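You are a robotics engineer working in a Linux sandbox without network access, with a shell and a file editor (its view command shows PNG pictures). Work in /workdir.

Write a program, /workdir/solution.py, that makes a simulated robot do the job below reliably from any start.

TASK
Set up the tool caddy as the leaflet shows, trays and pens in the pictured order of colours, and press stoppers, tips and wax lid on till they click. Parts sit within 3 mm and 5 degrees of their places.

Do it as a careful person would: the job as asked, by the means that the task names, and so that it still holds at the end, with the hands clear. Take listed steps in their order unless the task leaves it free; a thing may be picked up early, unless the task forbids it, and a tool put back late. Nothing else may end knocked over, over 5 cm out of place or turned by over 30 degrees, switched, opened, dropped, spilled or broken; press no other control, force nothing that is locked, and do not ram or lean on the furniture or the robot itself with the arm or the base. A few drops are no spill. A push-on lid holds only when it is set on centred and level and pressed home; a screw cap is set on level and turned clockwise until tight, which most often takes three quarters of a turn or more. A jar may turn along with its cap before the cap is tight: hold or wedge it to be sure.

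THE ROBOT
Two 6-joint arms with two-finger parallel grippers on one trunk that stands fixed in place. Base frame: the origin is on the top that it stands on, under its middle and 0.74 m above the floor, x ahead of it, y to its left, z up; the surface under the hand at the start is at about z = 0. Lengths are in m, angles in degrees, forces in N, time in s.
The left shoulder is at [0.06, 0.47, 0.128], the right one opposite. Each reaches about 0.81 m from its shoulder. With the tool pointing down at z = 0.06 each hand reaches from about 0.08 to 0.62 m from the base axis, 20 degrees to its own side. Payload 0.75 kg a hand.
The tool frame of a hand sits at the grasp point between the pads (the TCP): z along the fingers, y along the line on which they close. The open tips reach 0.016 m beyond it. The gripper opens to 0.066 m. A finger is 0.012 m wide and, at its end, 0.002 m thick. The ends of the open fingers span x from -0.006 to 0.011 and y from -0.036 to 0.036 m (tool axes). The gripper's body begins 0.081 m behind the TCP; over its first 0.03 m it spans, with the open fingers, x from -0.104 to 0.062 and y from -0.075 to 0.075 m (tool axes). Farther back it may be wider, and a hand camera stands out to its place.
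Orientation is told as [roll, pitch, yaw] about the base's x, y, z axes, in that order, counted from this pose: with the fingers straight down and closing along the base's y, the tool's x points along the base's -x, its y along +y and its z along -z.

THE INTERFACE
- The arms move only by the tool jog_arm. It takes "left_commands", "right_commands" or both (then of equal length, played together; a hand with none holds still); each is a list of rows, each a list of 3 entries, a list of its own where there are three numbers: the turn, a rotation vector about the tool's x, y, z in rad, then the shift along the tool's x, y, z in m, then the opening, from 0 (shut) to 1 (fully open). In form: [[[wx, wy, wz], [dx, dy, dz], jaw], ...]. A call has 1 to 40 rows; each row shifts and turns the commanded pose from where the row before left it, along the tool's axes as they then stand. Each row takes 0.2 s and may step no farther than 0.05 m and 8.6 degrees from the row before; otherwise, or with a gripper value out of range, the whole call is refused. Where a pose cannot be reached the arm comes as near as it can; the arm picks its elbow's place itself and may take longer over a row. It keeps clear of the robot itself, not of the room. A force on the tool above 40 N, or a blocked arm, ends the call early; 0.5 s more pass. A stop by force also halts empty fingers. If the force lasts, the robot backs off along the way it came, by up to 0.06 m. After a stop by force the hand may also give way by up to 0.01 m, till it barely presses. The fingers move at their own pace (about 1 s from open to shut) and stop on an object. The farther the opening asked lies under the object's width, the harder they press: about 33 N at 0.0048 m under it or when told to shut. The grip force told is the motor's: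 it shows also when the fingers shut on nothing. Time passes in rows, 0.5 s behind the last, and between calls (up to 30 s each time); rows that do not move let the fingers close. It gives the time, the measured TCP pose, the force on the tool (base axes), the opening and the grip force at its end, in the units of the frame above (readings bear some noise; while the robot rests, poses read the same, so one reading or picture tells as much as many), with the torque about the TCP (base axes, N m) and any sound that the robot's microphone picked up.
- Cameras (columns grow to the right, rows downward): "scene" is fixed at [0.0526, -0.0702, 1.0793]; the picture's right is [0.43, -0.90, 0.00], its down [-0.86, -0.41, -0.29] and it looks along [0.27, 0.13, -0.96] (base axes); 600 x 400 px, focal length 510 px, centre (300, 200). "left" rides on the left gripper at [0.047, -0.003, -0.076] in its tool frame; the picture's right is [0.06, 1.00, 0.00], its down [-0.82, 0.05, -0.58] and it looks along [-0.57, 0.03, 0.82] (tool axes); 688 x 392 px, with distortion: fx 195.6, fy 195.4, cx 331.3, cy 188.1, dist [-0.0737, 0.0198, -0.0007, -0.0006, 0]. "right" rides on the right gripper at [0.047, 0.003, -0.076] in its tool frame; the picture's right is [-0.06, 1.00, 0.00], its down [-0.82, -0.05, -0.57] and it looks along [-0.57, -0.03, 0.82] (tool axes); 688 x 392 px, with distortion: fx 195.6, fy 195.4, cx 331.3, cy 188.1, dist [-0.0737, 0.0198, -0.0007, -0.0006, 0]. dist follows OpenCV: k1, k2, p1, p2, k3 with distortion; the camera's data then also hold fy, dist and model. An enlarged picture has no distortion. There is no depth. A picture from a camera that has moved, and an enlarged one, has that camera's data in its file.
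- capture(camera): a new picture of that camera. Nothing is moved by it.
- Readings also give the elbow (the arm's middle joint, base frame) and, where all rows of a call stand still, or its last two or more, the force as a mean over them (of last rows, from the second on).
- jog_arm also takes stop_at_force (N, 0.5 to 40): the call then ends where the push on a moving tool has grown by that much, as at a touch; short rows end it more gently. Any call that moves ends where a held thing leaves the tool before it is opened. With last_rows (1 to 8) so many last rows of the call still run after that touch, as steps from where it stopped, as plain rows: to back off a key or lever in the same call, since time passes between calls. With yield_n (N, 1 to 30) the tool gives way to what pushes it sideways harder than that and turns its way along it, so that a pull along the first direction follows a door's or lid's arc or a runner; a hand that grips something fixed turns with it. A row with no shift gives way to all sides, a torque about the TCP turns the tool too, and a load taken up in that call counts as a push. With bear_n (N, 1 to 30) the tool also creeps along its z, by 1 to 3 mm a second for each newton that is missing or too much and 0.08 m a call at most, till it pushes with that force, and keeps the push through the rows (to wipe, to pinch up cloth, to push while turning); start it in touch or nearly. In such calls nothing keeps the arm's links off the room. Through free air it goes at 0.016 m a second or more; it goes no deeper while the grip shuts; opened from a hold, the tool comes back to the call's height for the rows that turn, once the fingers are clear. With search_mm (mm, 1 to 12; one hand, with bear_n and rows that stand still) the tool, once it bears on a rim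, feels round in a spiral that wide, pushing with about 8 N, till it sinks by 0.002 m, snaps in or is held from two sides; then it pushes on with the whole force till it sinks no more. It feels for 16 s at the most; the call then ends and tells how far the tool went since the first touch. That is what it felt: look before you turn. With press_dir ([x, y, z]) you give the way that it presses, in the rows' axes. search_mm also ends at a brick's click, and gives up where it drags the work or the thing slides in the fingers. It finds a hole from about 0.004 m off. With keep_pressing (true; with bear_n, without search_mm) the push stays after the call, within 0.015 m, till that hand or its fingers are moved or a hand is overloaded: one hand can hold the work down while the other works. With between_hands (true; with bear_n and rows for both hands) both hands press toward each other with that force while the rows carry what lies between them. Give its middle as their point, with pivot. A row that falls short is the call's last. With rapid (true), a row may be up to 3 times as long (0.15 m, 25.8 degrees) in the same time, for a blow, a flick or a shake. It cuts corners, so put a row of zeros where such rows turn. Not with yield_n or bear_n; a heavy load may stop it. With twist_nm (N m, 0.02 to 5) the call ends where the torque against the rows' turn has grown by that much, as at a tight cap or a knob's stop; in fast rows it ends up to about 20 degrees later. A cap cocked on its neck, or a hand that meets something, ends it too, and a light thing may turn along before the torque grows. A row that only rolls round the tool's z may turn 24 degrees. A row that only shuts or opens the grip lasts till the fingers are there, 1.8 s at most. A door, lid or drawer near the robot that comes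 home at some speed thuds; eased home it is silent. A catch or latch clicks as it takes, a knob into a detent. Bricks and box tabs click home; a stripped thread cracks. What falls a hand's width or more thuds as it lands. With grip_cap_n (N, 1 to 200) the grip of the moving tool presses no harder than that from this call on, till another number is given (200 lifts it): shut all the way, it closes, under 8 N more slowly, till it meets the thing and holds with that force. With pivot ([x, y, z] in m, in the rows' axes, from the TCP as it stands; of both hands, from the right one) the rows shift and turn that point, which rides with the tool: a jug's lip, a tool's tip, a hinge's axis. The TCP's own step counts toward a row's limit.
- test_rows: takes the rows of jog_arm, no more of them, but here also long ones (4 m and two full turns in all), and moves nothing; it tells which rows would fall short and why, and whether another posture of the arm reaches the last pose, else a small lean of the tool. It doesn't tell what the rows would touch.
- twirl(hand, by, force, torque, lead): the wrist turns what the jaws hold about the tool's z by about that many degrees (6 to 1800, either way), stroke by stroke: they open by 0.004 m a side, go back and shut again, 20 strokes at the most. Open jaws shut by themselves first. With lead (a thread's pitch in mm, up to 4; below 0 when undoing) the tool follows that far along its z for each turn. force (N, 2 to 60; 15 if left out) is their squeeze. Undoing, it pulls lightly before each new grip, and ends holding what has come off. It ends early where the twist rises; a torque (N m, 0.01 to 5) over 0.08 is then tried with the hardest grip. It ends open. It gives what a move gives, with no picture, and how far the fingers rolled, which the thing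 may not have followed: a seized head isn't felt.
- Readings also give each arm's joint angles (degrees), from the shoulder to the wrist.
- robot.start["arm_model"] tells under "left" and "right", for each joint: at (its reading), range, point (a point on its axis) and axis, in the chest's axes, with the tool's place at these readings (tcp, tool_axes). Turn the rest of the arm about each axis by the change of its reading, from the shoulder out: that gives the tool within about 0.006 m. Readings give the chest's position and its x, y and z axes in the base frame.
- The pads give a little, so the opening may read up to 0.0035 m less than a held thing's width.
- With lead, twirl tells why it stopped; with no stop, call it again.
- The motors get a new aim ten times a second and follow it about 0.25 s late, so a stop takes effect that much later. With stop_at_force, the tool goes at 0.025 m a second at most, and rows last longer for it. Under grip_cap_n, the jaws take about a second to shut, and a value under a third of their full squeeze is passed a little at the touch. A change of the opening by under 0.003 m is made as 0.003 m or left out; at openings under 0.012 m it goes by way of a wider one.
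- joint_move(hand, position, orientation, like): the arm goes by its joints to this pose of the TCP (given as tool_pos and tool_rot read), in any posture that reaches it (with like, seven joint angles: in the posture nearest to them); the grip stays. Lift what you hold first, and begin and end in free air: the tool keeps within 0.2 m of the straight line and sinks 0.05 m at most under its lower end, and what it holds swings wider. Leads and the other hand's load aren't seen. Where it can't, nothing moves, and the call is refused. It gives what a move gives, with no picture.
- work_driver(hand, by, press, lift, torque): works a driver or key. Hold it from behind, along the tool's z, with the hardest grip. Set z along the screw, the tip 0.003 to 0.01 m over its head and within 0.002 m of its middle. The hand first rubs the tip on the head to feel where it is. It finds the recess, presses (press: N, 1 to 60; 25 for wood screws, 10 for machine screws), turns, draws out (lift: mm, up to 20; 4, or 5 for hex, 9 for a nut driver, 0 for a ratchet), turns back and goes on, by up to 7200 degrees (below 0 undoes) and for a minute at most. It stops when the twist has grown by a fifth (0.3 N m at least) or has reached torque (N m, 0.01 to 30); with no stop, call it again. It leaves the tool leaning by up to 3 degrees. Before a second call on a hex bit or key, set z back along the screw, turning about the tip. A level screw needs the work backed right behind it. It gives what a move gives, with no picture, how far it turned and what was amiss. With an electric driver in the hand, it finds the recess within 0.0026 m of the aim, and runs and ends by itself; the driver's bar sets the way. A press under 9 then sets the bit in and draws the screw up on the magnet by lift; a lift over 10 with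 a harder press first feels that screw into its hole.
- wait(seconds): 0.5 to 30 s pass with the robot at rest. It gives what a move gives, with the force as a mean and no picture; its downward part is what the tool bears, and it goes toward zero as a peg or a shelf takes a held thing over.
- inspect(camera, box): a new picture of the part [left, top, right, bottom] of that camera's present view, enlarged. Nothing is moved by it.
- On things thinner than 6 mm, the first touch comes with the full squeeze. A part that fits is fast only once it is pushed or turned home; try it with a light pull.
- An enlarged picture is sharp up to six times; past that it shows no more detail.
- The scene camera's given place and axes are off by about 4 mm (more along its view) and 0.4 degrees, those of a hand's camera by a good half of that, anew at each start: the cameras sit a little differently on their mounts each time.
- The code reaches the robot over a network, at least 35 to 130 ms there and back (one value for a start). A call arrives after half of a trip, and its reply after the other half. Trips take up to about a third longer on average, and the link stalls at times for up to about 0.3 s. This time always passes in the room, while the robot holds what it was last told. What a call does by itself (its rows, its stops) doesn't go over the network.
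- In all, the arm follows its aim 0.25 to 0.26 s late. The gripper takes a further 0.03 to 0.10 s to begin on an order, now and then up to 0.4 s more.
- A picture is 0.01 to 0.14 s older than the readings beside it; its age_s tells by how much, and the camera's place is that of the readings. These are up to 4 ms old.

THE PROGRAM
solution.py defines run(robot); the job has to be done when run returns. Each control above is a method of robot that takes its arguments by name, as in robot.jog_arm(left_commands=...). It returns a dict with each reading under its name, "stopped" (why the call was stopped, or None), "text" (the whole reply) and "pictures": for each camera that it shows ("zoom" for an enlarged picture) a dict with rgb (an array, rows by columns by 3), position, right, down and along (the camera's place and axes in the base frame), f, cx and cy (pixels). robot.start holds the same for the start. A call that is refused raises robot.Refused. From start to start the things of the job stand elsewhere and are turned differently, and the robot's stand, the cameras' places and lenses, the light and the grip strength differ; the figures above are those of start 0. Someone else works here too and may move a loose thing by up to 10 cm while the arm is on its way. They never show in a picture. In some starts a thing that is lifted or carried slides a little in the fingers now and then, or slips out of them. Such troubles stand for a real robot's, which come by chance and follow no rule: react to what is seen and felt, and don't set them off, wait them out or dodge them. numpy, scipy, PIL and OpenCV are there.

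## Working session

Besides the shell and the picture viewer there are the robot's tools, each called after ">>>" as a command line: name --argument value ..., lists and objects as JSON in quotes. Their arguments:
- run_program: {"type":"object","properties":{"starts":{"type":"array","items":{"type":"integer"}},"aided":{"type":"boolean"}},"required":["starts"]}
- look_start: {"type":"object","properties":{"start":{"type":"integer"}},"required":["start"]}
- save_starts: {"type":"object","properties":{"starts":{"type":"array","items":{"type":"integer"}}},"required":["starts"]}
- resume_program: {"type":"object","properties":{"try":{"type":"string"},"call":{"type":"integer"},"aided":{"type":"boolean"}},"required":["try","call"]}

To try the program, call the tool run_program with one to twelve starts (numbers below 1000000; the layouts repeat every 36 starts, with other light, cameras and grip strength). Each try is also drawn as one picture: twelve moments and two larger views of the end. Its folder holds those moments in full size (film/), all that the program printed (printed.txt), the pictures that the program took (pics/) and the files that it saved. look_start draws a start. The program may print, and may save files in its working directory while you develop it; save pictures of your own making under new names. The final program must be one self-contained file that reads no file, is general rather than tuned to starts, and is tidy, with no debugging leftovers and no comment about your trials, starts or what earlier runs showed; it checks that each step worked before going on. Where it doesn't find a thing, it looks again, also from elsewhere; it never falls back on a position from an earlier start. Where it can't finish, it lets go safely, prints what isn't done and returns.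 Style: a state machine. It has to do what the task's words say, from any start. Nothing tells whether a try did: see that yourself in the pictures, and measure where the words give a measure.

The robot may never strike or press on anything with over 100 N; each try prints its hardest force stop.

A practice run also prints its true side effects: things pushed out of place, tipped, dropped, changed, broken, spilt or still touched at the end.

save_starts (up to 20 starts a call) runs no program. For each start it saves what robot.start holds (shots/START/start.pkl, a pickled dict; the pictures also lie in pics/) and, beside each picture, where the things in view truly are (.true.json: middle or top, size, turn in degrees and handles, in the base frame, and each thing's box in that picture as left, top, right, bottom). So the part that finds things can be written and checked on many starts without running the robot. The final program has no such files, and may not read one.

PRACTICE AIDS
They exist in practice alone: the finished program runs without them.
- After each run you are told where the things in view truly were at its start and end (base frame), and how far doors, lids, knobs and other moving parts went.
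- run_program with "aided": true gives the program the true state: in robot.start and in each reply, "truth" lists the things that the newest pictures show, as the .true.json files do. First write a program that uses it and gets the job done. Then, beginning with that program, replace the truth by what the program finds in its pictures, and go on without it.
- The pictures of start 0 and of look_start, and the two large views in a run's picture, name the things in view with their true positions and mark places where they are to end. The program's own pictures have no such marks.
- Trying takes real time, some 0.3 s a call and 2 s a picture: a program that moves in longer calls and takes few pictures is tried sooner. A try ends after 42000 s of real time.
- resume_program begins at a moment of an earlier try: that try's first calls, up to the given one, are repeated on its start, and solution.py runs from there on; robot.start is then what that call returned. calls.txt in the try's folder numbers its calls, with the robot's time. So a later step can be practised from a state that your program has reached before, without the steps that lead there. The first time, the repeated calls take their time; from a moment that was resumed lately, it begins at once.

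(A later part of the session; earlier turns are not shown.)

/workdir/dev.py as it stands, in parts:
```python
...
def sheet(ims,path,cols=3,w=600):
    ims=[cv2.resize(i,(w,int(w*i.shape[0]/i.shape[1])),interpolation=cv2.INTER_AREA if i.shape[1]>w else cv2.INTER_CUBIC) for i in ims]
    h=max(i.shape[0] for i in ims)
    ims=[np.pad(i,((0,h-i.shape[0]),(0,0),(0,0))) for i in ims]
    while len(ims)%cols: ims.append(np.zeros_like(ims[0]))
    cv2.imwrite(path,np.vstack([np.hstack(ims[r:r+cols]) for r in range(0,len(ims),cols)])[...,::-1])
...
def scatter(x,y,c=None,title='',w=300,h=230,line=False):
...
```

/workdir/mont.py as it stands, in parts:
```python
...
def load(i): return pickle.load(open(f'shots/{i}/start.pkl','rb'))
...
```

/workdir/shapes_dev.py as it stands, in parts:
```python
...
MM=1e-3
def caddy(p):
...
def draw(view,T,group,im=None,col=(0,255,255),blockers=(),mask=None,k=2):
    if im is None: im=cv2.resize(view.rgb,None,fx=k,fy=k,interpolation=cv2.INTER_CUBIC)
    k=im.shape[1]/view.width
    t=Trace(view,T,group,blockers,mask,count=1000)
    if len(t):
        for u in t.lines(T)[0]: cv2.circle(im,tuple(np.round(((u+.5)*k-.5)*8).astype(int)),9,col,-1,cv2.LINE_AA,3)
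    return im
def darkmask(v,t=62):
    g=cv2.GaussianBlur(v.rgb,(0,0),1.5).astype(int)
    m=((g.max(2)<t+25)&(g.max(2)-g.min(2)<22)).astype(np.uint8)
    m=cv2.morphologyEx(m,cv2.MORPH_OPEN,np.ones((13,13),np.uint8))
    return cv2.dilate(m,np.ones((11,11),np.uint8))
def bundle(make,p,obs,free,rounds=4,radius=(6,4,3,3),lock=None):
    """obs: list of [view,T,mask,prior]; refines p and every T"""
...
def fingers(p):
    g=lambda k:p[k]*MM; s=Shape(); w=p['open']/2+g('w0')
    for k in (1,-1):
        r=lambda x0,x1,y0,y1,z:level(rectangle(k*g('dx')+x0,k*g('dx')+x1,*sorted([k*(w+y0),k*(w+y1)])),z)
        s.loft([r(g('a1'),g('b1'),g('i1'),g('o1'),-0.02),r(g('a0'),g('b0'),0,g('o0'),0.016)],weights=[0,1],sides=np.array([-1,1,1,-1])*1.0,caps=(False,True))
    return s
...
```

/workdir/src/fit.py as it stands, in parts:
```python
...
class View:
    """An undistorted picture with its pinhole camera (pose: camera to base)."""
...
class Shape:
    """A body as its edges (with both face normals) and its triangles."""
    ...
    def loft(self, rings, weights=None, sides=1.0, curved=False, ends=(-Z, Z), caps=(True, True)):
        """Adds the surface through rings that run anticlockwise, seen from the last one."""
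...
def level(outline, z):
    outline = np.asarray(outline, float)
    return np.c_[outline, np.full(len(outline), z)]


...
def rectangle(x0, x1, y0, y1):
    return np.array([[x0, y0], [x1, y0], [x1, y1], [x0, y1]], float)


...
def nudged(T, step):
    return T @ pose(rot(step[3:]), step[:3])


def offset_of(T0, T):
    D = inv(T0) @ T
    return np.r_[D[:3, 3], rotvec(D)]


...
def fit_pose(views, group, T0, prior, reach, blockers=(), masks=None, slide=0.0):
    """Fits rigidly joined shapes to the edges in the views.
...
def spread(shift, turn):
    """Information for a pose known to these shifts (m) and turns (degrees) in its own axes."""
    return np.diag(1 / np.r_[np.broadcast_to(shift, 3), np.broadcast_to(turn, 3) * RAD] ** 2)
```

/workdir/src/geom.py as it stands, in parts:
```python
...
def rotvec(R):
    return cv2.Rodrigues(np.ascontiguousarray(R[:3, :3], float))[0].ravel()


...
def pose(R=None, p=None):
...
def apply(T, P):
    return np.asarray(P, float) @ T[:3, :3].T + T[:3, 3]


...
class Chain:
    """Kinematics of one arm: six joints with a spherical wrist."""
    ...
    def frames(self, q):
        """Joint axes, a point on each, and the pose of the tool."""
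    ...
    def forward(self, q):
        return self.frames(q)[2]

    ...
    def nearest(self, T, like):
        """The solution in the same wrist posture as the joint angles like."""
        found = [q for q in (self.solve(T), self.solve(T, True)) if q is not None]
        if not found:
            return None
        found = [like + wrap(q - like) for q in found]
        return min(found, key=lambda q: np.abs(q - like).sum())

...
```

View /workdir/v/a.png

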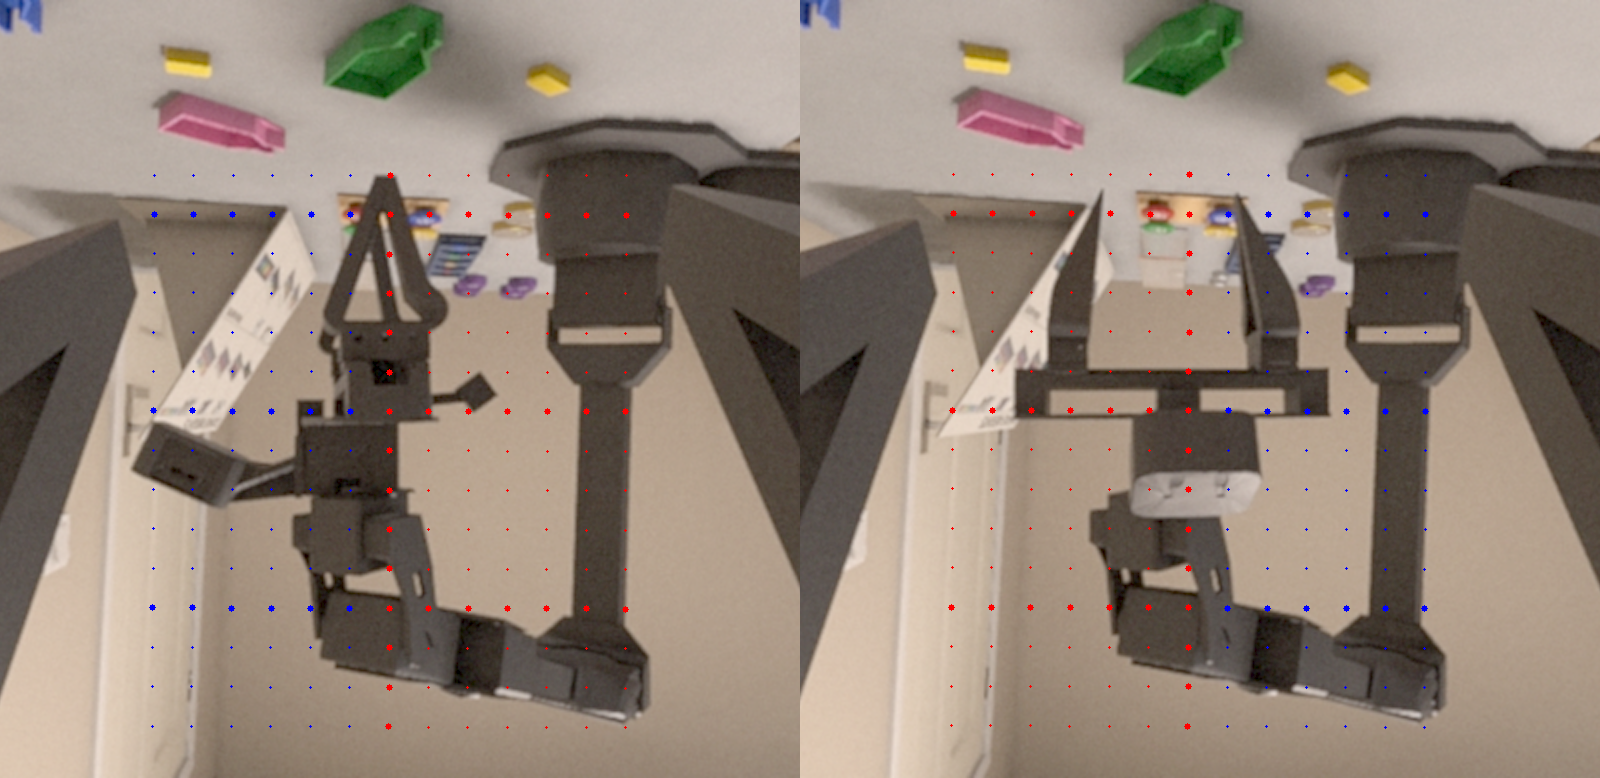

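```bash
cd /workdir && cat > t2.py <<'E'
from shapes_dev import *
import time
P=dict(top=18,bx=54,by=30,pw=23.15,p0=-72.6,p1=-13.75,p2=20.65,pn=10.9,px=0,pitch=64,floor=12,hr=7.35,hx=-96,hp=60,hy=58,wr=17.55,wx=96,wy=58,wfloor=12)
S=caddy(P); out={}
for s in (0,3,5):
    L=pickle.load(open(f'runs/010_start{s}/log.pkl','rb')); st=L['start']; res=[]; ims=[]
    ch={h:Chain(st['arm_model'][h],st['chest position']) for h in ('left','right')}
    corr={h:np.eye(4) for h in ch}
    for h,qc,r in L['views']:
        v=View(r['pictures']['zoom']); m=darkmask(v,45)
        q=ch[h].nearest(v.pose@inv(L['mount'][h]),qc)
        best=None
        for k in range(14):
            T0=L['C'] if k==0 else nudged(L['C'],np.random.randn(6)*[.004,.004,.004,.02,.02,.05])
            f=fit_pose([v],[(S,np.eye(4))],T0,spread(0.03,6),0.012,masks=[m],slide=0.035)
            f=fit_pose([v],[(S,np.eye(4))],f.T,spread(0.03,6),0.004,masks=[m])
            if best is None or f.score>best.score: best=f
            if best.score>0.8: break
        res.append(dict(h=h,qc=qc,q=q,obs=inv(v.pose)@best.T,info=best.information,score=best.score,k=k))
        ims.append(draw(v,best.T,[(S,np.eye(4))],mask=m,k=1))
    print(s,np.round([r['score'] for r in res],2),[r['k'] for r in res])
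    out[s]=dict(res=res,ch=ch,mount=L['mount'],C=L['C'])
    if s==0: sheet(ims[::8],'v/a.png',4,400)
pickle.dump(out,open('cal.pkl','wb'))
E
time python3 t2.py
```

```text
0 [0.95 0.96 0.97 0.94 0.92 0.93 0.94 0.95 0.92 0.94 0.95 0.93 0.94 0.95 0.96 0.93 0.93 0.97 0.95 0.94 0.92 0.94 0.95 0.93 0.96 0.94 0.95 0.94 0.94 0.95 0.96 0.94 0.94 0.97 0.94 0.95 0.91 0.9  0.92
 0.95 0.92 0.91 0.93 0.95 0.92 0.92 0.92 0.91 0.92 0.92 0.93 0.91 0.93 0.9  0.95 0.94 0.94 0.9  0.88 0.91 0.91 0.93 0.93 0.94 0.93 0.92 0.94 0.94 0.87 0.86 0.94 0.9  0.91 0.89 0.92 0.92 0.9  0.92
 0.91 0.93 0.94 0.92 0.9  0.93 0.92 0.89 0.9  0.94 0.91 0.9 ] [3, 0, 0, 0, 0, 0, 0, 0, 0, 0, 0, 3, 0, 0, 0, 0, 0, 0, 0, 0, 0, 0, 0, 0, 0, 0, 0, 0, 0, 0, 0, 0, 0, 1, 0, 0, 0, 0, 0, 0, 0, 0, 0, 0, 0, 0, 0, 0, 0, 0, 0, 0, 0, 0, 0, 0, 0, 0, 0, 0, 0, 0, 0, 0, 0, 0, 0, 0, 0, 0, 0, 0, 0, 0, 0, 0, 0, 0, 0, 0, 0, 0, 0, 0, 0, 0, 0, 0, 0, 0]
3 [0.95 0.9  0.93 0.94 0.9  0.9  0.93 0.94 0.94 0.94 0.93 0.93 0.94 0.94 0.91 0.92 0.95 0.9  0.93 0.92 0.8  0.92 0.91 0.94 0.95 0.93 0.96 0.94 0.93 0.91 0.94 0.92 0.94 0.93 0.91 0.95 0.93 0.92 0.9
 0.92 0.91 0.94 0.94 0.94 0.9  0.91 0.89 0.92 0.93 0.92 0.92 0.91 0.93 0.9  0.9  0.91 0.91 0.91 0.9  0.89 0.94 0.91 0.91 0.91 0.88 0.92 0.88 0.92 0.91 0.91 0.92 0.96 0.95 0.86 0.88 0.84 0.87 0.84
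 0.91 0.89 0.9  0.89 0.91 0.93 0.9  0.9  0.91 0.94 0.93 0.91] [0, 0, 0, 0, 0, 0, 0, 0, 0, 0, 0, 0, 0, 0, 0, 0, 0, 0, 3, 0, 0, 0, 0, 0, 0, 0, 0, 0, 0, 0, 0, 0, 0, 0, 0, 0, 0, 0, 0, 0, 0, 0, 0, 0, 0, 0, 0, 0, 0, 0, 0, 0, 0, 0, 0, 0, 0, 0, 0, 0, 0, 0, 0, 0, 0, 0, 0, 0, 0, 0, 0, 0, 0, 0, 0, 0, 0, 0, 0, 0, 0, 0, 0, 0, 0, 0, 0, 0, 0, 0]
5 [0.94 0.93 0.83 0.98 0.95 0.98 0.97 0.96 0.96 0.98 0.97 0.97 0.97 0.97 0.96 0.96 0.94 0.94 0.97 0.94 0.95 0.91 0.96 0.95 0.96 0.96 0.93 0.95 0.96 0.97 0.97 0.93 0.96 0.95 0.94 0.96 0.9  0.97 0.95
 0.96 0.92 0.91 0.91 0.92 0.92 0.94 0.93 0.95 0.94 0.96 0.97 0.96 0.95 0.95 0.94 0.91 0.9  0.96 0.94 0.97 0.94 0.93 0.94 0.91 0.95 0.94 0.91 0.91 0.9  0.92 0.9  0.92 0.92 0.89 0.92 0.91 0.86 0.9
 0.88 0.91 0.89 0.91 0.95 0.9  0.92 0.92 0.95 0.94 0.93 0.91] [2, 5, 0, 0, 1, 0, 0, 0, 0, 0, 0, 0, 0, 0, 0, 0, 0, 0, 0, 0, 0, 0, 0, 0, 0, 0, 0, 0, 0, 0, 2, 0, 0, 0, 2, 0, 0, 1, 0, 0, 0, 0, 0, 0, 9, 0, 0, 0, 0, 4, 0, 2, 7, 0, 0, 0, 0, 0, 9, 2, 0, 0, 0, 0, 0, 0, 0, 0, 0, 0, 0, 0, 0, 0, 0, 0, 0, 0, 0, 0, 0, 0, 0, 0, 0, 0, 4, 0, 0, 0]
real	0m38.860s
user	0m46.394s
sys	0m1.256s
```

```bash
cd /workdir && cat > t3.py <<'E'
from shapes_dev import *
from scipy.optimize import least_squares
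out=pickle.load(open('cal.pkl','rb'))
def grav(c,q):
    ax,pt,T=c.frames(q)
    ms=[(0.8,(pt[1]+pt[2])/2+0.3*(pt[2]-pt[1])*.7,1),(0.75,(pt[2]+pt[3])/2,2),(0.85,apply(T,[-0.018,0,-0.115]),5)]
    tau=np.zeros(6)
    for m,p,last in ms:
        for j in range(last+1): tau[j]+=ax[j]@np.cross(p-pt[j],[0,0,-9.81*m])
    return tau
def model(opts,verbose=False):
  for s,D in out.items():
    R=D['res']
    for r in R: r['tau']=grav(D['ch'][r['h']],r['q'])
    n=6+6+6+6+6+6+6
    free=np.zeros(n,bool); free[:12]=1
    for k,name in enumerate(['sag','lash','base','dir','gain']): free[12+6*k:18+6*k]=name in opts
    sd=np.r_[[.05]*6,[.004]*3,[.006]*3,[.02]*6,[.02]*6,[.005]*3,[.01]*3,[1]*6,[.03]*6]
    def unpack(x):
        P={}
        for i,h in enumerate(('left','right')):
            p=np.zeros(n); p[free]=x[6+i*free.sum():6+(i+1)*free.sum()]; P[h]=p
        return nudged(D['C'],x[:6]),P
    def err(x):
        C,P=unpack(x); E=[]
        for r in R:
            p=P[r['h']]; c=D['ch'][r['h']]
            q=r['q']+p[:6]+p[12:18]*r['tau']+p[18:24]*np.tanh(r['tau']/0.05)+p[30:36]*(r['qc']-r['q'])+p[36:42]*(r['q']-np.array([1,.3,1.2,0,1.4,0]))
            B=pose(rot(p[27:30]),p[24:27]); S=pose(None,c.shoulder)
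            T=S@B@inv(S)@c.forward(q); Tt=C@inv(r['obs'])@inv(nudged(D['mount'][r['h']],p[6:12]))
            E.append(np.r_[Tt[:3,3]-T[:3,3],rotvec(Tt[:3,:3]@T[:3,:3].T)])
        return np.array(E)
    f=lambda x:np.r_[(err(x)/np.r_[[.001]*3,[.003]*3]).ravel(),x[:6]/[.0004,.0004,.0002,.0005,.0005,.006],x[6:]/np.tile(sd[free],2)]
    x=least_squares(f,np.zeros(6+2*free.sum()),loss='soft_l1',max_nfev=12,x_scale=0.01).x
    E=err(x); print(opts,s,'rms mm',(np.sqrt((E**2).mean(0))*np.r_[[1000]*3,[1/RAD]*3]).round(2))
    D['E']=E
    if verbose:
        C,P=unpack(x)
        for h,p in P.items():
            print('  ',h,'off',(p[:6]/RAD).round(2),'mount',(p[6:9]*1000).round(1),(p[9:12]/RAD).round(2))
            for k,name in enumerate(['sag','lash','base','dir','gain']):
                if name in opts: print('        ',name,(p[12+6*k:18+6*k]/(RAD if name in('sag','lash') else 1e-3 if name=='base' else 1)).round(3))
if __name__=='__main__':
  model([]); model(['sag']); model(['sag','lash'],True); model(['sag','lash','base','dir','gain'],True)
E
time python3 t3.py
```

```text
[] 0 rms mm [0.51 0.44 0.59 0.1  0.18 0.11]
[] 3 rms mm [0.43 0.31 0.47 0.08 0.08 0.07]
[] 5 rms mm [0.29 0.36 0.33 0.09 0.09 0.06]
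['sag'] 0 rms mm [0.96 0.58 1.21 0.2  0.17 0.19]
['sag'] 3 rms mm [0.43 0.31 0.44 0.11 0.11 0.07]
['sag'] 5 rms mm [1.67 2.68 0.81 0.46 0.24 0.8 ]
['sag', 'lash'] 0 rms mm [0.63 0.39 0.61 0.09 0.15 0.11]
   left off [ 1.58  0.14 -0.06 -3.48 -0.92 -1.37] mount [ 2.1  0.9 -1.8] [-0.19 -0.74  1.  ]
         sag [ 0.     0.012 -0.078  0.272  0.063 -0.001]
         lash [ 0.     0.139 -0.057  0.008  0.016 -0.007]
   right off [ 0.62  0.11  0.02 -1.52 -0.67 -0.6 ] mount [-0.6  1.1  5.1] [ 0.26  0.29 -0.41]
         sag [-0.    -0.03  -0.074  0.234  0.024 -0.005]
         lash [ 0.     0.102  0.018  0.082  0.005 -0.056]
['sag', 'lash'] 3 rms mm [0.49 0.34 0.46 0.18 0.12 0.09]
   left off [ 1.29  0.01 -0.   -3.19  0.66  1.83] mount [-1.2 -2.2  1.6] [ 0.04  1.1  -1.3 ]
         sag [ 0.    -0.011 -0.047  0.165  0.043  0.006]
         lash [-0.     0.015 -0.004 -0.118 -0.007 -0.012]
   right off [-0.77 -0.09 -0.08  1.8   2.49 -0.72] mount [0.6 2.3 1.7] [ 0.14  0.27 -0.57]
         sag [ 0.    -0.017 -0.121 -0.112  0.018  0.007]
         lash [-0.    -0.094 -0.077 -0.062 -0.11  -0.049]
['sag', 'lash'] 5 rms mm [1.68 2.41 0.77 0.43 0.28 0.76]
   left off [ 0.48 -0.16 -0.16 -0.3  -0.51 -0.36] mount [ 2.4 -1.1  5.5] [ 0.03 -0.18  0.3 ]
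         sag [ 0.     0.021 -0.594  0.07   0.078 -0.006]
         lash [-0.    -0.163 -0.164  0.201  0.345 -0.083]
   right off [-0.16  0.   -0.12  0.37 -0.6   0.08] mount [-0.4  0.1 -0.9] [-0.06 -0.04  0.07]
         sag [-0.     0.004 -0.472 -0.009 -0.122 -0.003]
         lash [-0.     0.003 -0.119 -0.017 -0.471 -0.05 ]
['sag', 'lash', 'base', 'dir', 'gain'] 0 rms mm [0.37 0.36 0.46 0.08 0.14 0.1 ]
   left off [ 0.53  0.01 -0.01 -3.3  -0.79 -1.41] mount [ 2.   0.7 -1.6] [-0.16 -0.74  1.  ]
         sag [-0.     0.024 -0.065  0.028 -0.04  -0.007]
         lash [-0.     0.008 -0.011 -0.005 -0.003 -0.003]
         base [-5.898 -3.622  1.139  2.548 -3.267 -8.371]
         dir [ 0.  0. -0. -0.  0. -0.]
         gain [ 0.002  0.001  0.001 -0.005 -0.001 -0.   ]
   right off [ 0.51 -0.08  0.05 -1.76 -0.77 -0.7 ] mount [-0.5  0.7  5.7] [ 0.31  0.33 -0.46]
         sag [-0.    -0.031 -0.012  0.13  -0.035 -0.001]
         lash [ 0.    -0.08   0.051  0.025 -0.012 -0.019]
         base [ 0.238 -0.979  1.239  1.641  6.066  8.155]
         dir [ 0.  0. -0. -0. -0. -0.]
         gain [-0.001  0.003 -0.    -0.004 -0.001  0.   ]
['sag', 'lash', 'base', 'dir', 'gain'] 3 rms mm [0.38 0.34 0.31 0.09 0.09 0.16]
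   left off [ 0.34  0.17  0.06 -2.73  0.81  1.98] mount [-1.4 -2.5  2. ] [ 0.05  1.18 -1.43]
         sag [-0.     0.026 -0.09   0.226 -0.039 -0.003]
         lash [-0.     0.163  0.058 -0.056 -0.003 -0.026]
         base [ 0.242 -3.741 -1.548  2.301 -5.911 -5.553]
         dir [-0. -0.  0. -0. -0. -0.]
         gain [-0.007 -0.002  0.    -0.008 -0.002  0.001]
   right off [ 0.07 -0.03 -0.07  1.33  1.75 -0.78] mount [0.6 1.5 2.7] [-0.03  0.32 -0.61]
         sag [-0.    -0.048  0.015 -0.011  0.099  0.013]
         lash [-0.    -0.027 -0.065  0.019  0.004  0.036]
         base [ 9.371 -4.686 -4.064  8.234 15.968  1.02 ]
         dir [-0. -0. -0. -0.  0. -0.]
         gain [-0.007 -0.001 -0.005  0.001 -0.    -0.   ]
['sag', 'lash', 'base', 'dir', 'gain'] 5 rms mm [2.06 3.29 2.06 0.51 0.54 1.  ]
   left off [ 0.18 -0.07 -0.13 -0.06 -0.24 -0.14] mount [ 1.9 -0.7  4.1] [ 0.02 -0.07  0.12]
         sag [ 0.    -0.13  -0.451  0.02   0.032 -0.002]
         lash [-0.    -0.072 -0.128  0.062  0.161 -0.028]
         base [-2.782 -1.819 -5.546  0.53  -1.879 -3.118]
         dir [ 0.  0.  0. -0.  0. -0.]
         gain [ 0.     0.001 -0.001 -0.001 -0.001 -0.   ]
   right off [ 0.01 -0.01 -0.09  0.1  -0.27  0.04] mount [-0.8 -2.   2.4] [0.01 0.02 0.06]
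         sag [ 0.    -0.091 -0.361  0.002 -0.058 -0.001]
         lash [-0.    -0.013 -0.091 -0.001 -0.227 -0.018]
         base [-1.785  2.431 -4.362  0.384  0.705  0.1  ]
         dir [ 0. -0.  0. -0.  0. -0.]
         gain [ 0.001  0.     0.001 -0.     0.002  0.   ]
real	1m7.820s
user	1m15.979s
sys	0m0.318s
```

```bash
cd /workdir && cat > t4.py <<'E'
from shapes_dev import *
from t3 import grav
out=pickle.load(open('cal.pkl','rb'))
def hat(v): return np.array([[0,-v[2],v[1]],[v[2],0,-v[0]],[-v[1],v[0],0]])
def solve(D,R,sag=True):
    n=18; sd=np.r_[[.002,.002,.0005,.001,.001,.01],np.tile(np.r_[np.array([1.5,.5,.5,2.5,2,2])*RAD,[.0025]*3,[.25*RAD]*3,np.array([0,.2,.2,.3,.3,0])*RAD*sag+1e-7],2)]
    def pred(x,r):
        i=6+n*(r['h']=='right'); p=x[i:i+n]
        return inv(D['ch'][r['h']].forward(r['q']+p[:6]+p[12:]*r['tau'])@nudged(D['mount'][r['h']],p[6:12]))@nudged(D['C'],x[:6])
    x=np.zeros(len(sd))
    for r in D['res']: r['tau']=grav(D['ch'][r['h']],r['q'])
    for it in range(5):
        H=np.diag(1/sd**2); g=-H@x; chi=[]
        for r in R:
            e=offset_of(r['obs'],pred(x,r)); J=np.zeros((6,len(x))); i=6+n*(r['h']=='right')
            for k in list(range(6))+list(range(i,i+n)):
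                y=x.copy(); y[k]+=1e-5; J[:,k]=(offset_of(r['obs'],pred(y,r))-e)/1e-5
            cov=np.linalg.inv(r['info'])+J[:,i:i+6]@J[:,i:i+6].T*(0.04*RAD)**2
            W=np.linalg.inv(cov); c=e@W@e; chi.append(c); W=W/(1+c/20 if it>1 else 1)
            H+=J.T@W@J; g-=J.T@W@e
        x+=np.linalg.solve(H,g)
    E=np.array([offset_of(r['obs'],pred(x,r)) for r in D['res']])
    return x,np.sqrt(np.diag(np.linalg.inv(H))),E,np.array(chi)
for s,D in out.items():
    for sag in (0,1):
        x,sd,E,chi=solve(D,D['res'],sag)
        print(s,'sag',sag,'rms',(np.sqrt((E**2).mean(0))*np.r_[[1000]*3,[1/RAD]*3]).round(2),'chi',np.percentile(chi,[50,90,100]).round(1),'caddy',(x[:6]*np.r_[[1000]*3,[1/RAD]*3]).round(2))
        for i in (6,24): print('    ',(x[i:i+6]/RAD).round(2),(x[i+6:i+9]*1000).round(1),(x[i+9:i+12]/RAD).round(2),(x[i+12:i+18]/RAD).round(2))
        if sag==0: D['x']=x
    x,sd,E,chi=solve(D,D['res'][::6],0); print('  few views: rms',(np.sqrt((E**2).mean(0))*np.r_[[1000]*3,[1/RAD]*3]).round(2),(sd[6:12]/RAD).round(2),(sd[12:15]*1000).round(2))
pickle.dump(out,open('cal2.pkl','wb'))
E
time python3 t4.py
```

```text
0 sag 0 rms [0.4  0.52 0.5  0.2  0.09 0.1 ] chi [ 4.7 15.  39.2] caddy [ 0.44  3.15  0.5   0.14 -0.12 -0.85]
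     [ 1.58  0.51 -0.61 -3.55 -0.91 -2.64] [ 1.1  1.4 -2.2] [-0.16 -0.05  0.01] [ 0. -0.  0.  0.  0.  0.]
     [ 0.69 -0.11 -0.08 -1.77 -0.79 -0.98] [-0.1  1.4  4.6] [0.27 0.05 0.02] [ 0. -0. -0.  0. -0.  0.]
0 sag 1 rms [0.38 0.51 0.46 0.18 0.09 0.1 ] chi [ 4.8 11.7 40. ] caddy [ 0.53  3.25 -0.07  0.12 -0.12 -0.86]
     [ 1.56  0.62 -0.72 -3.51 -0.93 -2.66] [ 1.   1.2 -1.9] [-0.17 -0.05  0.01] [ 0.   -0.01  0.03  0.2   0.12  0.  ]
     [ 0.65  0.03  0.25 -1.72 -0.82 -1.02] [-0.2  1.1  5. ] [0.26 0.04 0.01] [ 0.   -0.02 -0.08  0.37  0.04 -0.  ]
  few views: rms [0.45 0.58 0.6  0.2  0.1  0.1 ] [0.07 0.09 0.1  0.05 0.06 0.27] [0.3  0.34 0.29]
3 sag 0 rms [0.33 0.32 0.38 0.09 0.11 0.06] chi [ 2.8  6.9 12.3] caddy [ 3.83  0.27  1.08  0.16  0.33 -0.79]
     [ 1.27 -0.01 -0.05 -3.09  0.56  3.52] [ 0.2 -2.7  2.4] [0.05 0.15 0.04] [ 0. -0.  0.  0.  0. -0.]
     [-0.66 -0.26 -0.54  1.65  2.5  -1.32] [1.1 1.8 2.6] [ 0.04 -0.03 -0.06] [ 0. -0. -0.  0. -0. -0.]
3 sag 1 rms [0.31 0.33 0.35 0.09 0.11 0.06] chi [ 2.5  6.2 12.5] caddy [ 3.69  0.38  0.82  0.17  0.32 -0.8 ]
     [ 1.26  0.09 -0.33 -3.08  0.55  3.5 ] [ 0.1 -2.7  2.6] [0.05 0.15 0.04] [ 0.   -0.01  0.07  0.05  0.03 -0.  ]
     [-0.7  -0.18 -0.12  1.69  2.53 -1.35] [1.1 1.6 2.8] [ 0.02 -0.03 -0.06] [ 0.   -0.01 -0.12  0.21  0.12 -0.  ]
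  few views: rms [0.5  0.5  0.53 0.14 0.14 0.08] [0.1  0.12 0.15 0.07 0.1  0.29] [0.34 0.42 0.46]
5 sag 0 rms [0.28 0.28 0.3  0.1  0.08 0.05] chi [ 1.7  5.6 45.4] caddy [11.66 -1.2   0.06 -0.07  0.11 -0.  ]
     [ 0.38  0.07  0.04 -0.69 -3.57 -1.45] [2.  0.6 2.4] [0.17 0.   0.01] [ 0.  0. -0.  0. -0.  0.]
     [-0.35  0.16 -0.15  0.9  -3.26 -0.79] [-0.3 -0.4 -0.4] [-0.29 -0.04 -0.04] [ 0.  0. -0.  0.  0. -0.]
5 sag 1 rms [0.25 0.28 0.28 0.09 0.08 0.05] chi [ 1.7  4.8 43.6] caddy [11.31 -1.05 -0.19 -0.07  0.13  0.01]
     [ 0.38 -0.02  0.07 -0.64 -3.56 -1.43] [2.  0.5 2.6] [0.14 0.   0.01] [0.   0.01 0.01 0.25 0.07 0.  ]
     [-0.33  0.08  0.15  0.93 -3.28 -0.78] [-0.3 -0.6 -0.2] [-0.29 -0.04 -0.04] [ 0.    0.01 -0.07  0.07  0.13 -0.  ]
  few views: rms [0.37 0.36 0.38 0.11 0.09 0.05] [0.09 0.08 0.09 0.04 0.06 0.26] [0.28 0.29 0.32]
real	0m6.329s
user	0m6.398s
sys	0m0.070s
```

```bash
cd /workdir && cat > t5.py <<'E'
from shapes_dev import *
out=pickle.load(open('cal2.pkl','rb'))
L=pickle.load(open('log7.pkl','rb'))[0]
print(type(L),[k for k in L[0]] if isinstance(L[0],dict) else [type(a) for a in L[0]])
p=dict(w0=-0.15,a0=0,b0=10.5,o0=1.3,a1=-12.4,b1=17.7,i1=3.7,o1=18,dx=0); ims=[]; obs=[]
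for s,D in out.items():
    L=pickle.load(open(f'runs/010_start{s}/log.pkl','rb'))
    for n,(h,r) in enumerate(L['fingers']):
        o=[0.066,0.033,0.0132,0][n%4]; i=6+18*(h=='right')
        v=View(r['pictures']['zoom'],nudged(D['mount'][h],D['x'][i+6:i+12]))
        if n%4 in(0,1,2,3):
            im=draw(v,np.eye(4),[(fingers({**p,'open':o*1000}),np.eye(4))],k=1); ims.append((255*(im/255.)**0.6).astype(np.uint8))
sheet(ims[:16],'v/a.png',4,460)
E
time python3 t5.py
```

```text
<class 'list'> ['tag', 'h', 'r', 'zoom']
real	0m0.765s
user	0m0.433s
sys	0m0.389s
```

View /workdir/v/a.png

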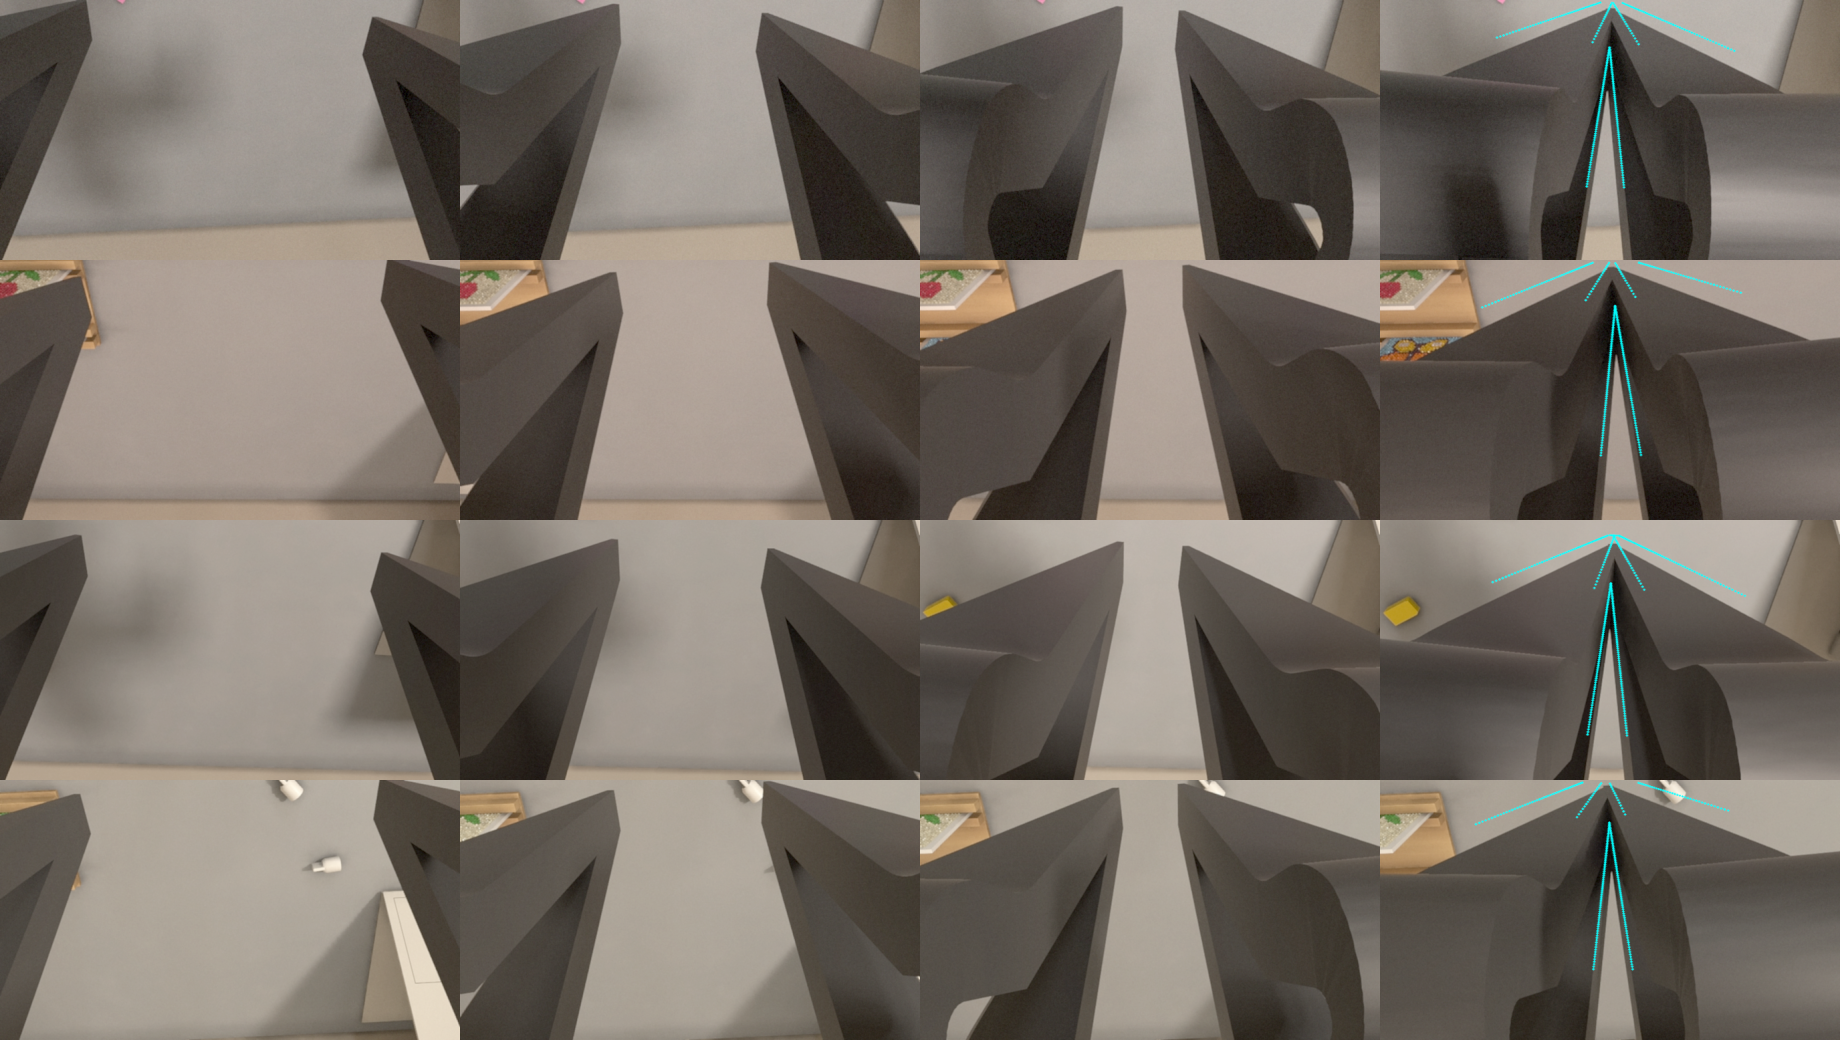

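```bash
cd /workdir && cat > t5.py <<'E'
from shapes_dev import *
out=pickle.load(open('cal2.pkl','rb'))
def fingers(p):
    g=lambda k:p[k]*MM; s=Shape(); w=p['open']/2+g('w0')
    for k in (1,-1):
        r=lambda x0,x1,y0,y1,z:level(rectangle(x0,x1,*sorted([k*(w+y0),k*(w+y1)])),z)
        s.loft([r(g('a1'),g('b1'),g('i1'),g('o1'),-0.02),r(g('a0'),g('b0'),0,g('o0'),g('z0'))],weights=[0,1],sides=np.array([-1,1,1,-1])*1.0,caps=(False,True))
    return s
p=dict(w0=-0.15,a0=0,b0=10,o0=1.3,a1=-12.4,b1=16,i1=3.7,o1=15,z0=15); ims=[]; obs=[]
for s,D in out.items():
    L=pickle.load(open(f'runs/010_start{s}/log.pkl','rb'))
    for n,(h,r) in enumerate(L['fingers']):
        o=[0.066,0.033,0.0132,0][n%4]; i=6+18*(h=='right')
        v=View(r['pictures']['zoom'],nudged(D['mount'][h],D['x'][i+6:i+12]))
        if n%4<3: obs.append([v,np.eye(4),None,spread(0.00004,0.03),dict(open=o)])
p=bundle(fingers,p,obs,list(p),rounds=7,radius=(24,16,12,8,6,4,3))
print(np.array([offset_of(np.eye(4),o[1])*np.r_[[1000]*3,[1/RAD]*3] for o in obs]).round(2))
for o in obs[:12]:
    im=draw(o[0],o[1],[(fingers({**p,**o[4]}),np.eye(4))],k=1); ims.append((255*(im/255.)**0.6).astype(np.uint8))
sheet(ims[:9],'v/a.png',3,560)
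E
time python3 t5.py
```

```text
{'w0': (-0.23, 0.01), 'a0': (-1.27, 0.02), 'b0': (8.73, 0.01), 'o0': (1.55, 0.02), 'a1': (-14.3, 0.03), 'b1': (15.45, 0.01), 'i1': (3.65, 0.01), 'o1': (18.05, 0.03), 'z0': (15.32, 0.03)}
[[0.36 0.33 0.4  0.4  0.39 0.43 0.33 0.37 0.38 0.26 0.4  0.4  0.32 0.33 0.43 0.31 0.47 0.6 ]
 [0.97 0.94 0.94 0.85 0.95 0.94 0.97 0.92 0.94 0.93 0.95 0.94 0.98 0.94 0.95 0.95 0.91 0.85]]
[[-0.21 -0.1   0.88  0.1  -0.13  0.2 ]
 [-0.02 -0.13  0.32  0.11 -0.12  0.18]
 [ 0.06 -0.18  0.06  0.02 -0.05  0.02]
 [ 0.11  0.15  0.15  0.09 -0.09  0.7 ]
 [ 0.15 -0.16 -1.16 -0.08 -0.17 -0.1 ]
 [-0.02 -0.14 -0.74  0.04 -0.13  0.12]
 [-0.09  0.12  0.57  0.18 -0.14  0.17]
 [ 0.05  0.05  0.14  0.07 -0.06  0.06]
 [-0.01  0.03  0.25 -0.    0.02 -0.11]
 [-0.38  0.17  0.   -0.01 -0.2   0.15]
 [-0.24  0.21 -0.47  0.03 -0.21  0.17]
 [-0.32  0.23 -0.3   0.11 -0.09  0.34]
 [ 0.1   0.07  1.11  0.19  0.03  0.32]
 [ 0.22 -0.    0.75  0.12  0.11  0.27]
 [ 0.06 -0.05  1.11 -0.11  0.07 -0.05]
 [ 0.32  0.28 -1.53 -0.18 -0.02 -0.36]
 [ 0.37  0.34 -1.57  0.    0.32 -0.21]
 [-0.18  0.35  0.38  0.11  1.08  0.09]]
real	0m1.554s
user	0m1.338s
sys	0m0.374s
```

View /workdir/v/a.png

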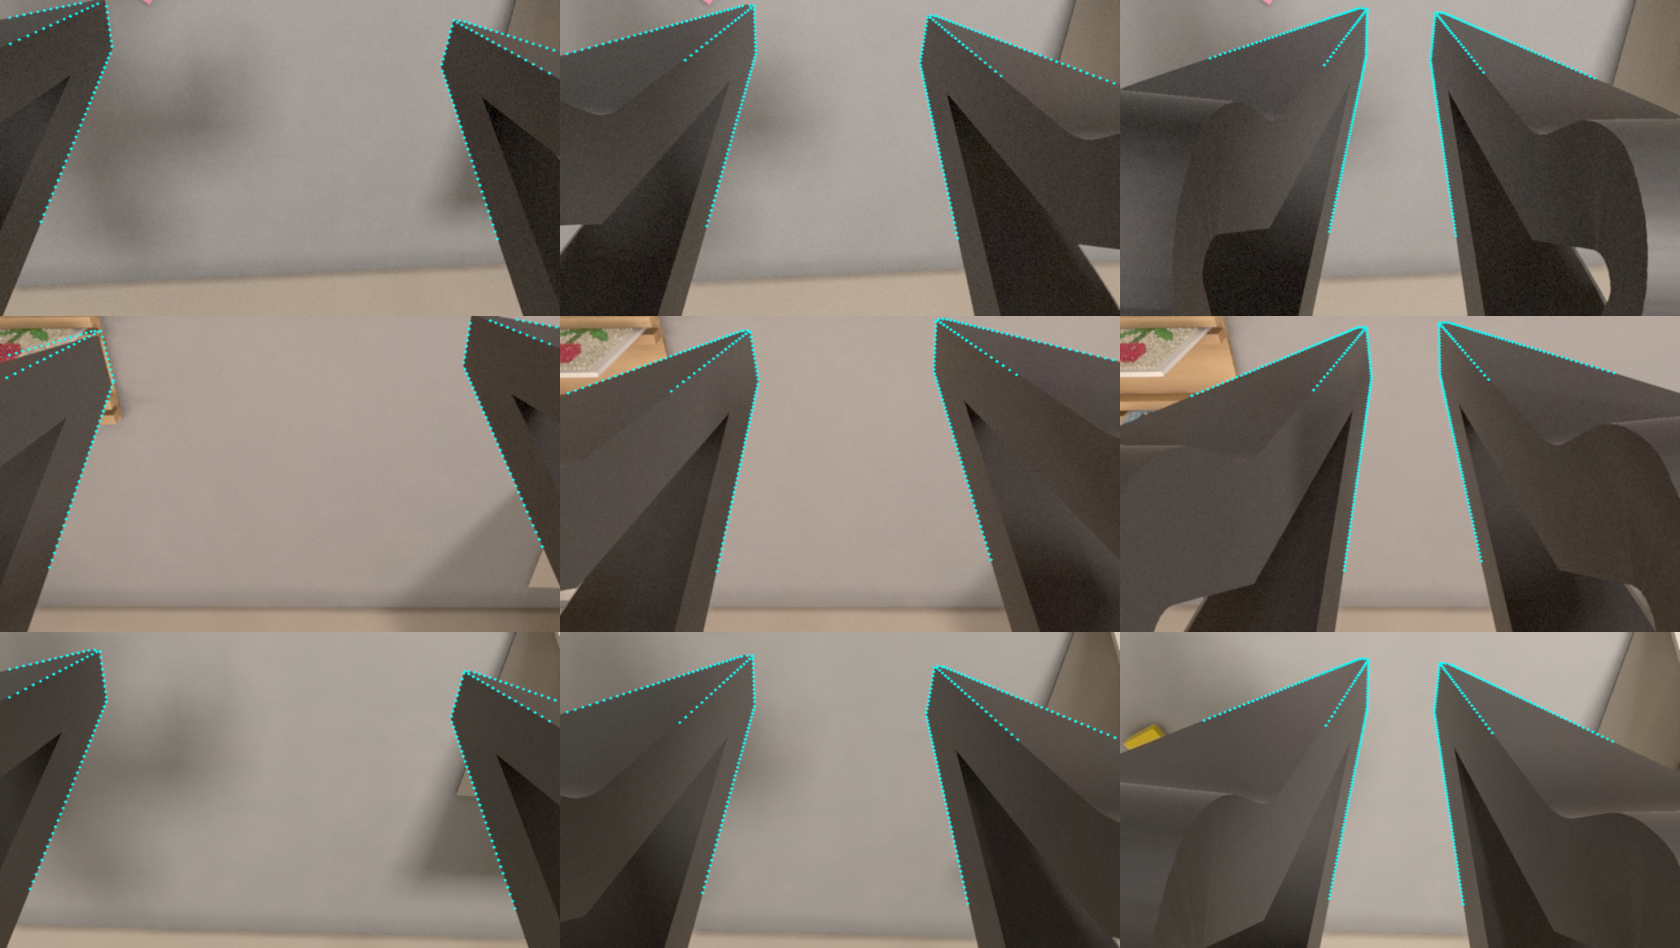

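```bash
cd /workdir && cat > t6.py <<'E'
from shapes_dev import *
out=pickle.load(open('cal2.pkl','rb')); ims=[]
rows=[]
for k,(s,D) in enumerate(out.items()):
    R=D['res']
    for a,b in zip(R,R[1:]):
        if a['h']==b['h']: rows.append(np.r_[(b['q']-b['qc'])/RAD,(b['qc']-a['qc'])/RAD,b['tau'],2*k+(b['h']=='right'),b['q']/RAD])
A=np.array(rows)
for j in range(6):
    m=np.abs(A[:,6+j])>2.5
    ims.append(scatter(A[m,12+j] if j not in(0,) else A[m,6+j],A[m,j],A[m,18],f'j{j} err vs tau',w=420,h=300))
    for d in (1,-1):
        o=[]
        for g in range(6):
            mm=m&(np.sign(A[:,6+j])==d)&(A[:,18]==g); o.append(A[mm,j].mean())
        mm=m&(np.sign(A[:,6+j])==d); X_=np.c_[np.ones(mm.sum()),A[mm,12+j]]; c=np.linalg.lstsq(X_,A[mm,j],rcond=None)[0]
        print(j,d,np.round(o,2),c.round(3),(A[mm,j]-X_@c).std().round(3))
for j in range(6):
    m=A[:,18]==0
    st=np.arange(0.05,0.2,0.00001); pw=np.abs(np.exp(2j*np.pi*A[m,19+j][:,None]/st).mean(0)); print(j,st[pw.argmax()],pw.max())
sheet(ims,'v/a.png',3,420)
E
time python3 t6.py
```

```text
0 1 [-0.16 -0.18 -0.17 -0.16 -0.18 -0.15] [-0.167  0.   ] 0.067
0 -1 [0.16 0.23 0.21 0.2  0.15 0.17] [0.187 0.   ] 0.081
1 1 [0.21 0.26 0.15 0.18 0.11 0.46] [-0.315  0.072] 0.168
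1 -1 [2.19 2.38 2.27 2.35 1.73 2.68] [0.748 0.235] 0.132
2 1 [-0.02  0.06 -0.13 -0.02 -0.13 -0.13] [ 0.412 -0.133] 0.222
2 -1 [0.95 0.88 1.01 0.8  0.69 0.83] [ 1.251 -0.107] 0.285
3 1 [-0.23 -0.37 -0.38 -0.43 -0.3  -0.44] [-0.248  0.53 ] 0.205
3 -1 [0.16 0.12 0.07 0.11 0.23 0.09] [0.15  0.675] 0.177
4 1 [-0.2  -0.29 -0.45 -0.25 -0.24 -0.16] [-0.275  0.695] 0.229
4 -1 [0.15 0.05 0.22 0.11 0.35 0.47] [0.194 0.472] 0.258
5 1 [-0.22 -0.25 -0.29 -0.28 -0.28 -0.03] [-0.225  0.622] 0.205
5 -1 [0.31 0.18 0.23 0.22 0.22 0.31] [0.241 0.324] 0.209
0 0.0813700000000096 0.45529897742971354
1 0.059770000000002994 0.46027375885815897
2 0.07982000000000913 0.4606073363935149
3 0.10343000000001637 0.4164097571516971
4 0.056110000000001874 0.4213432170625508
5 0.07082000000000638 0.4862008071801754
real	0m0.442s
user	0m0.337s
sys	0m0.111s
```

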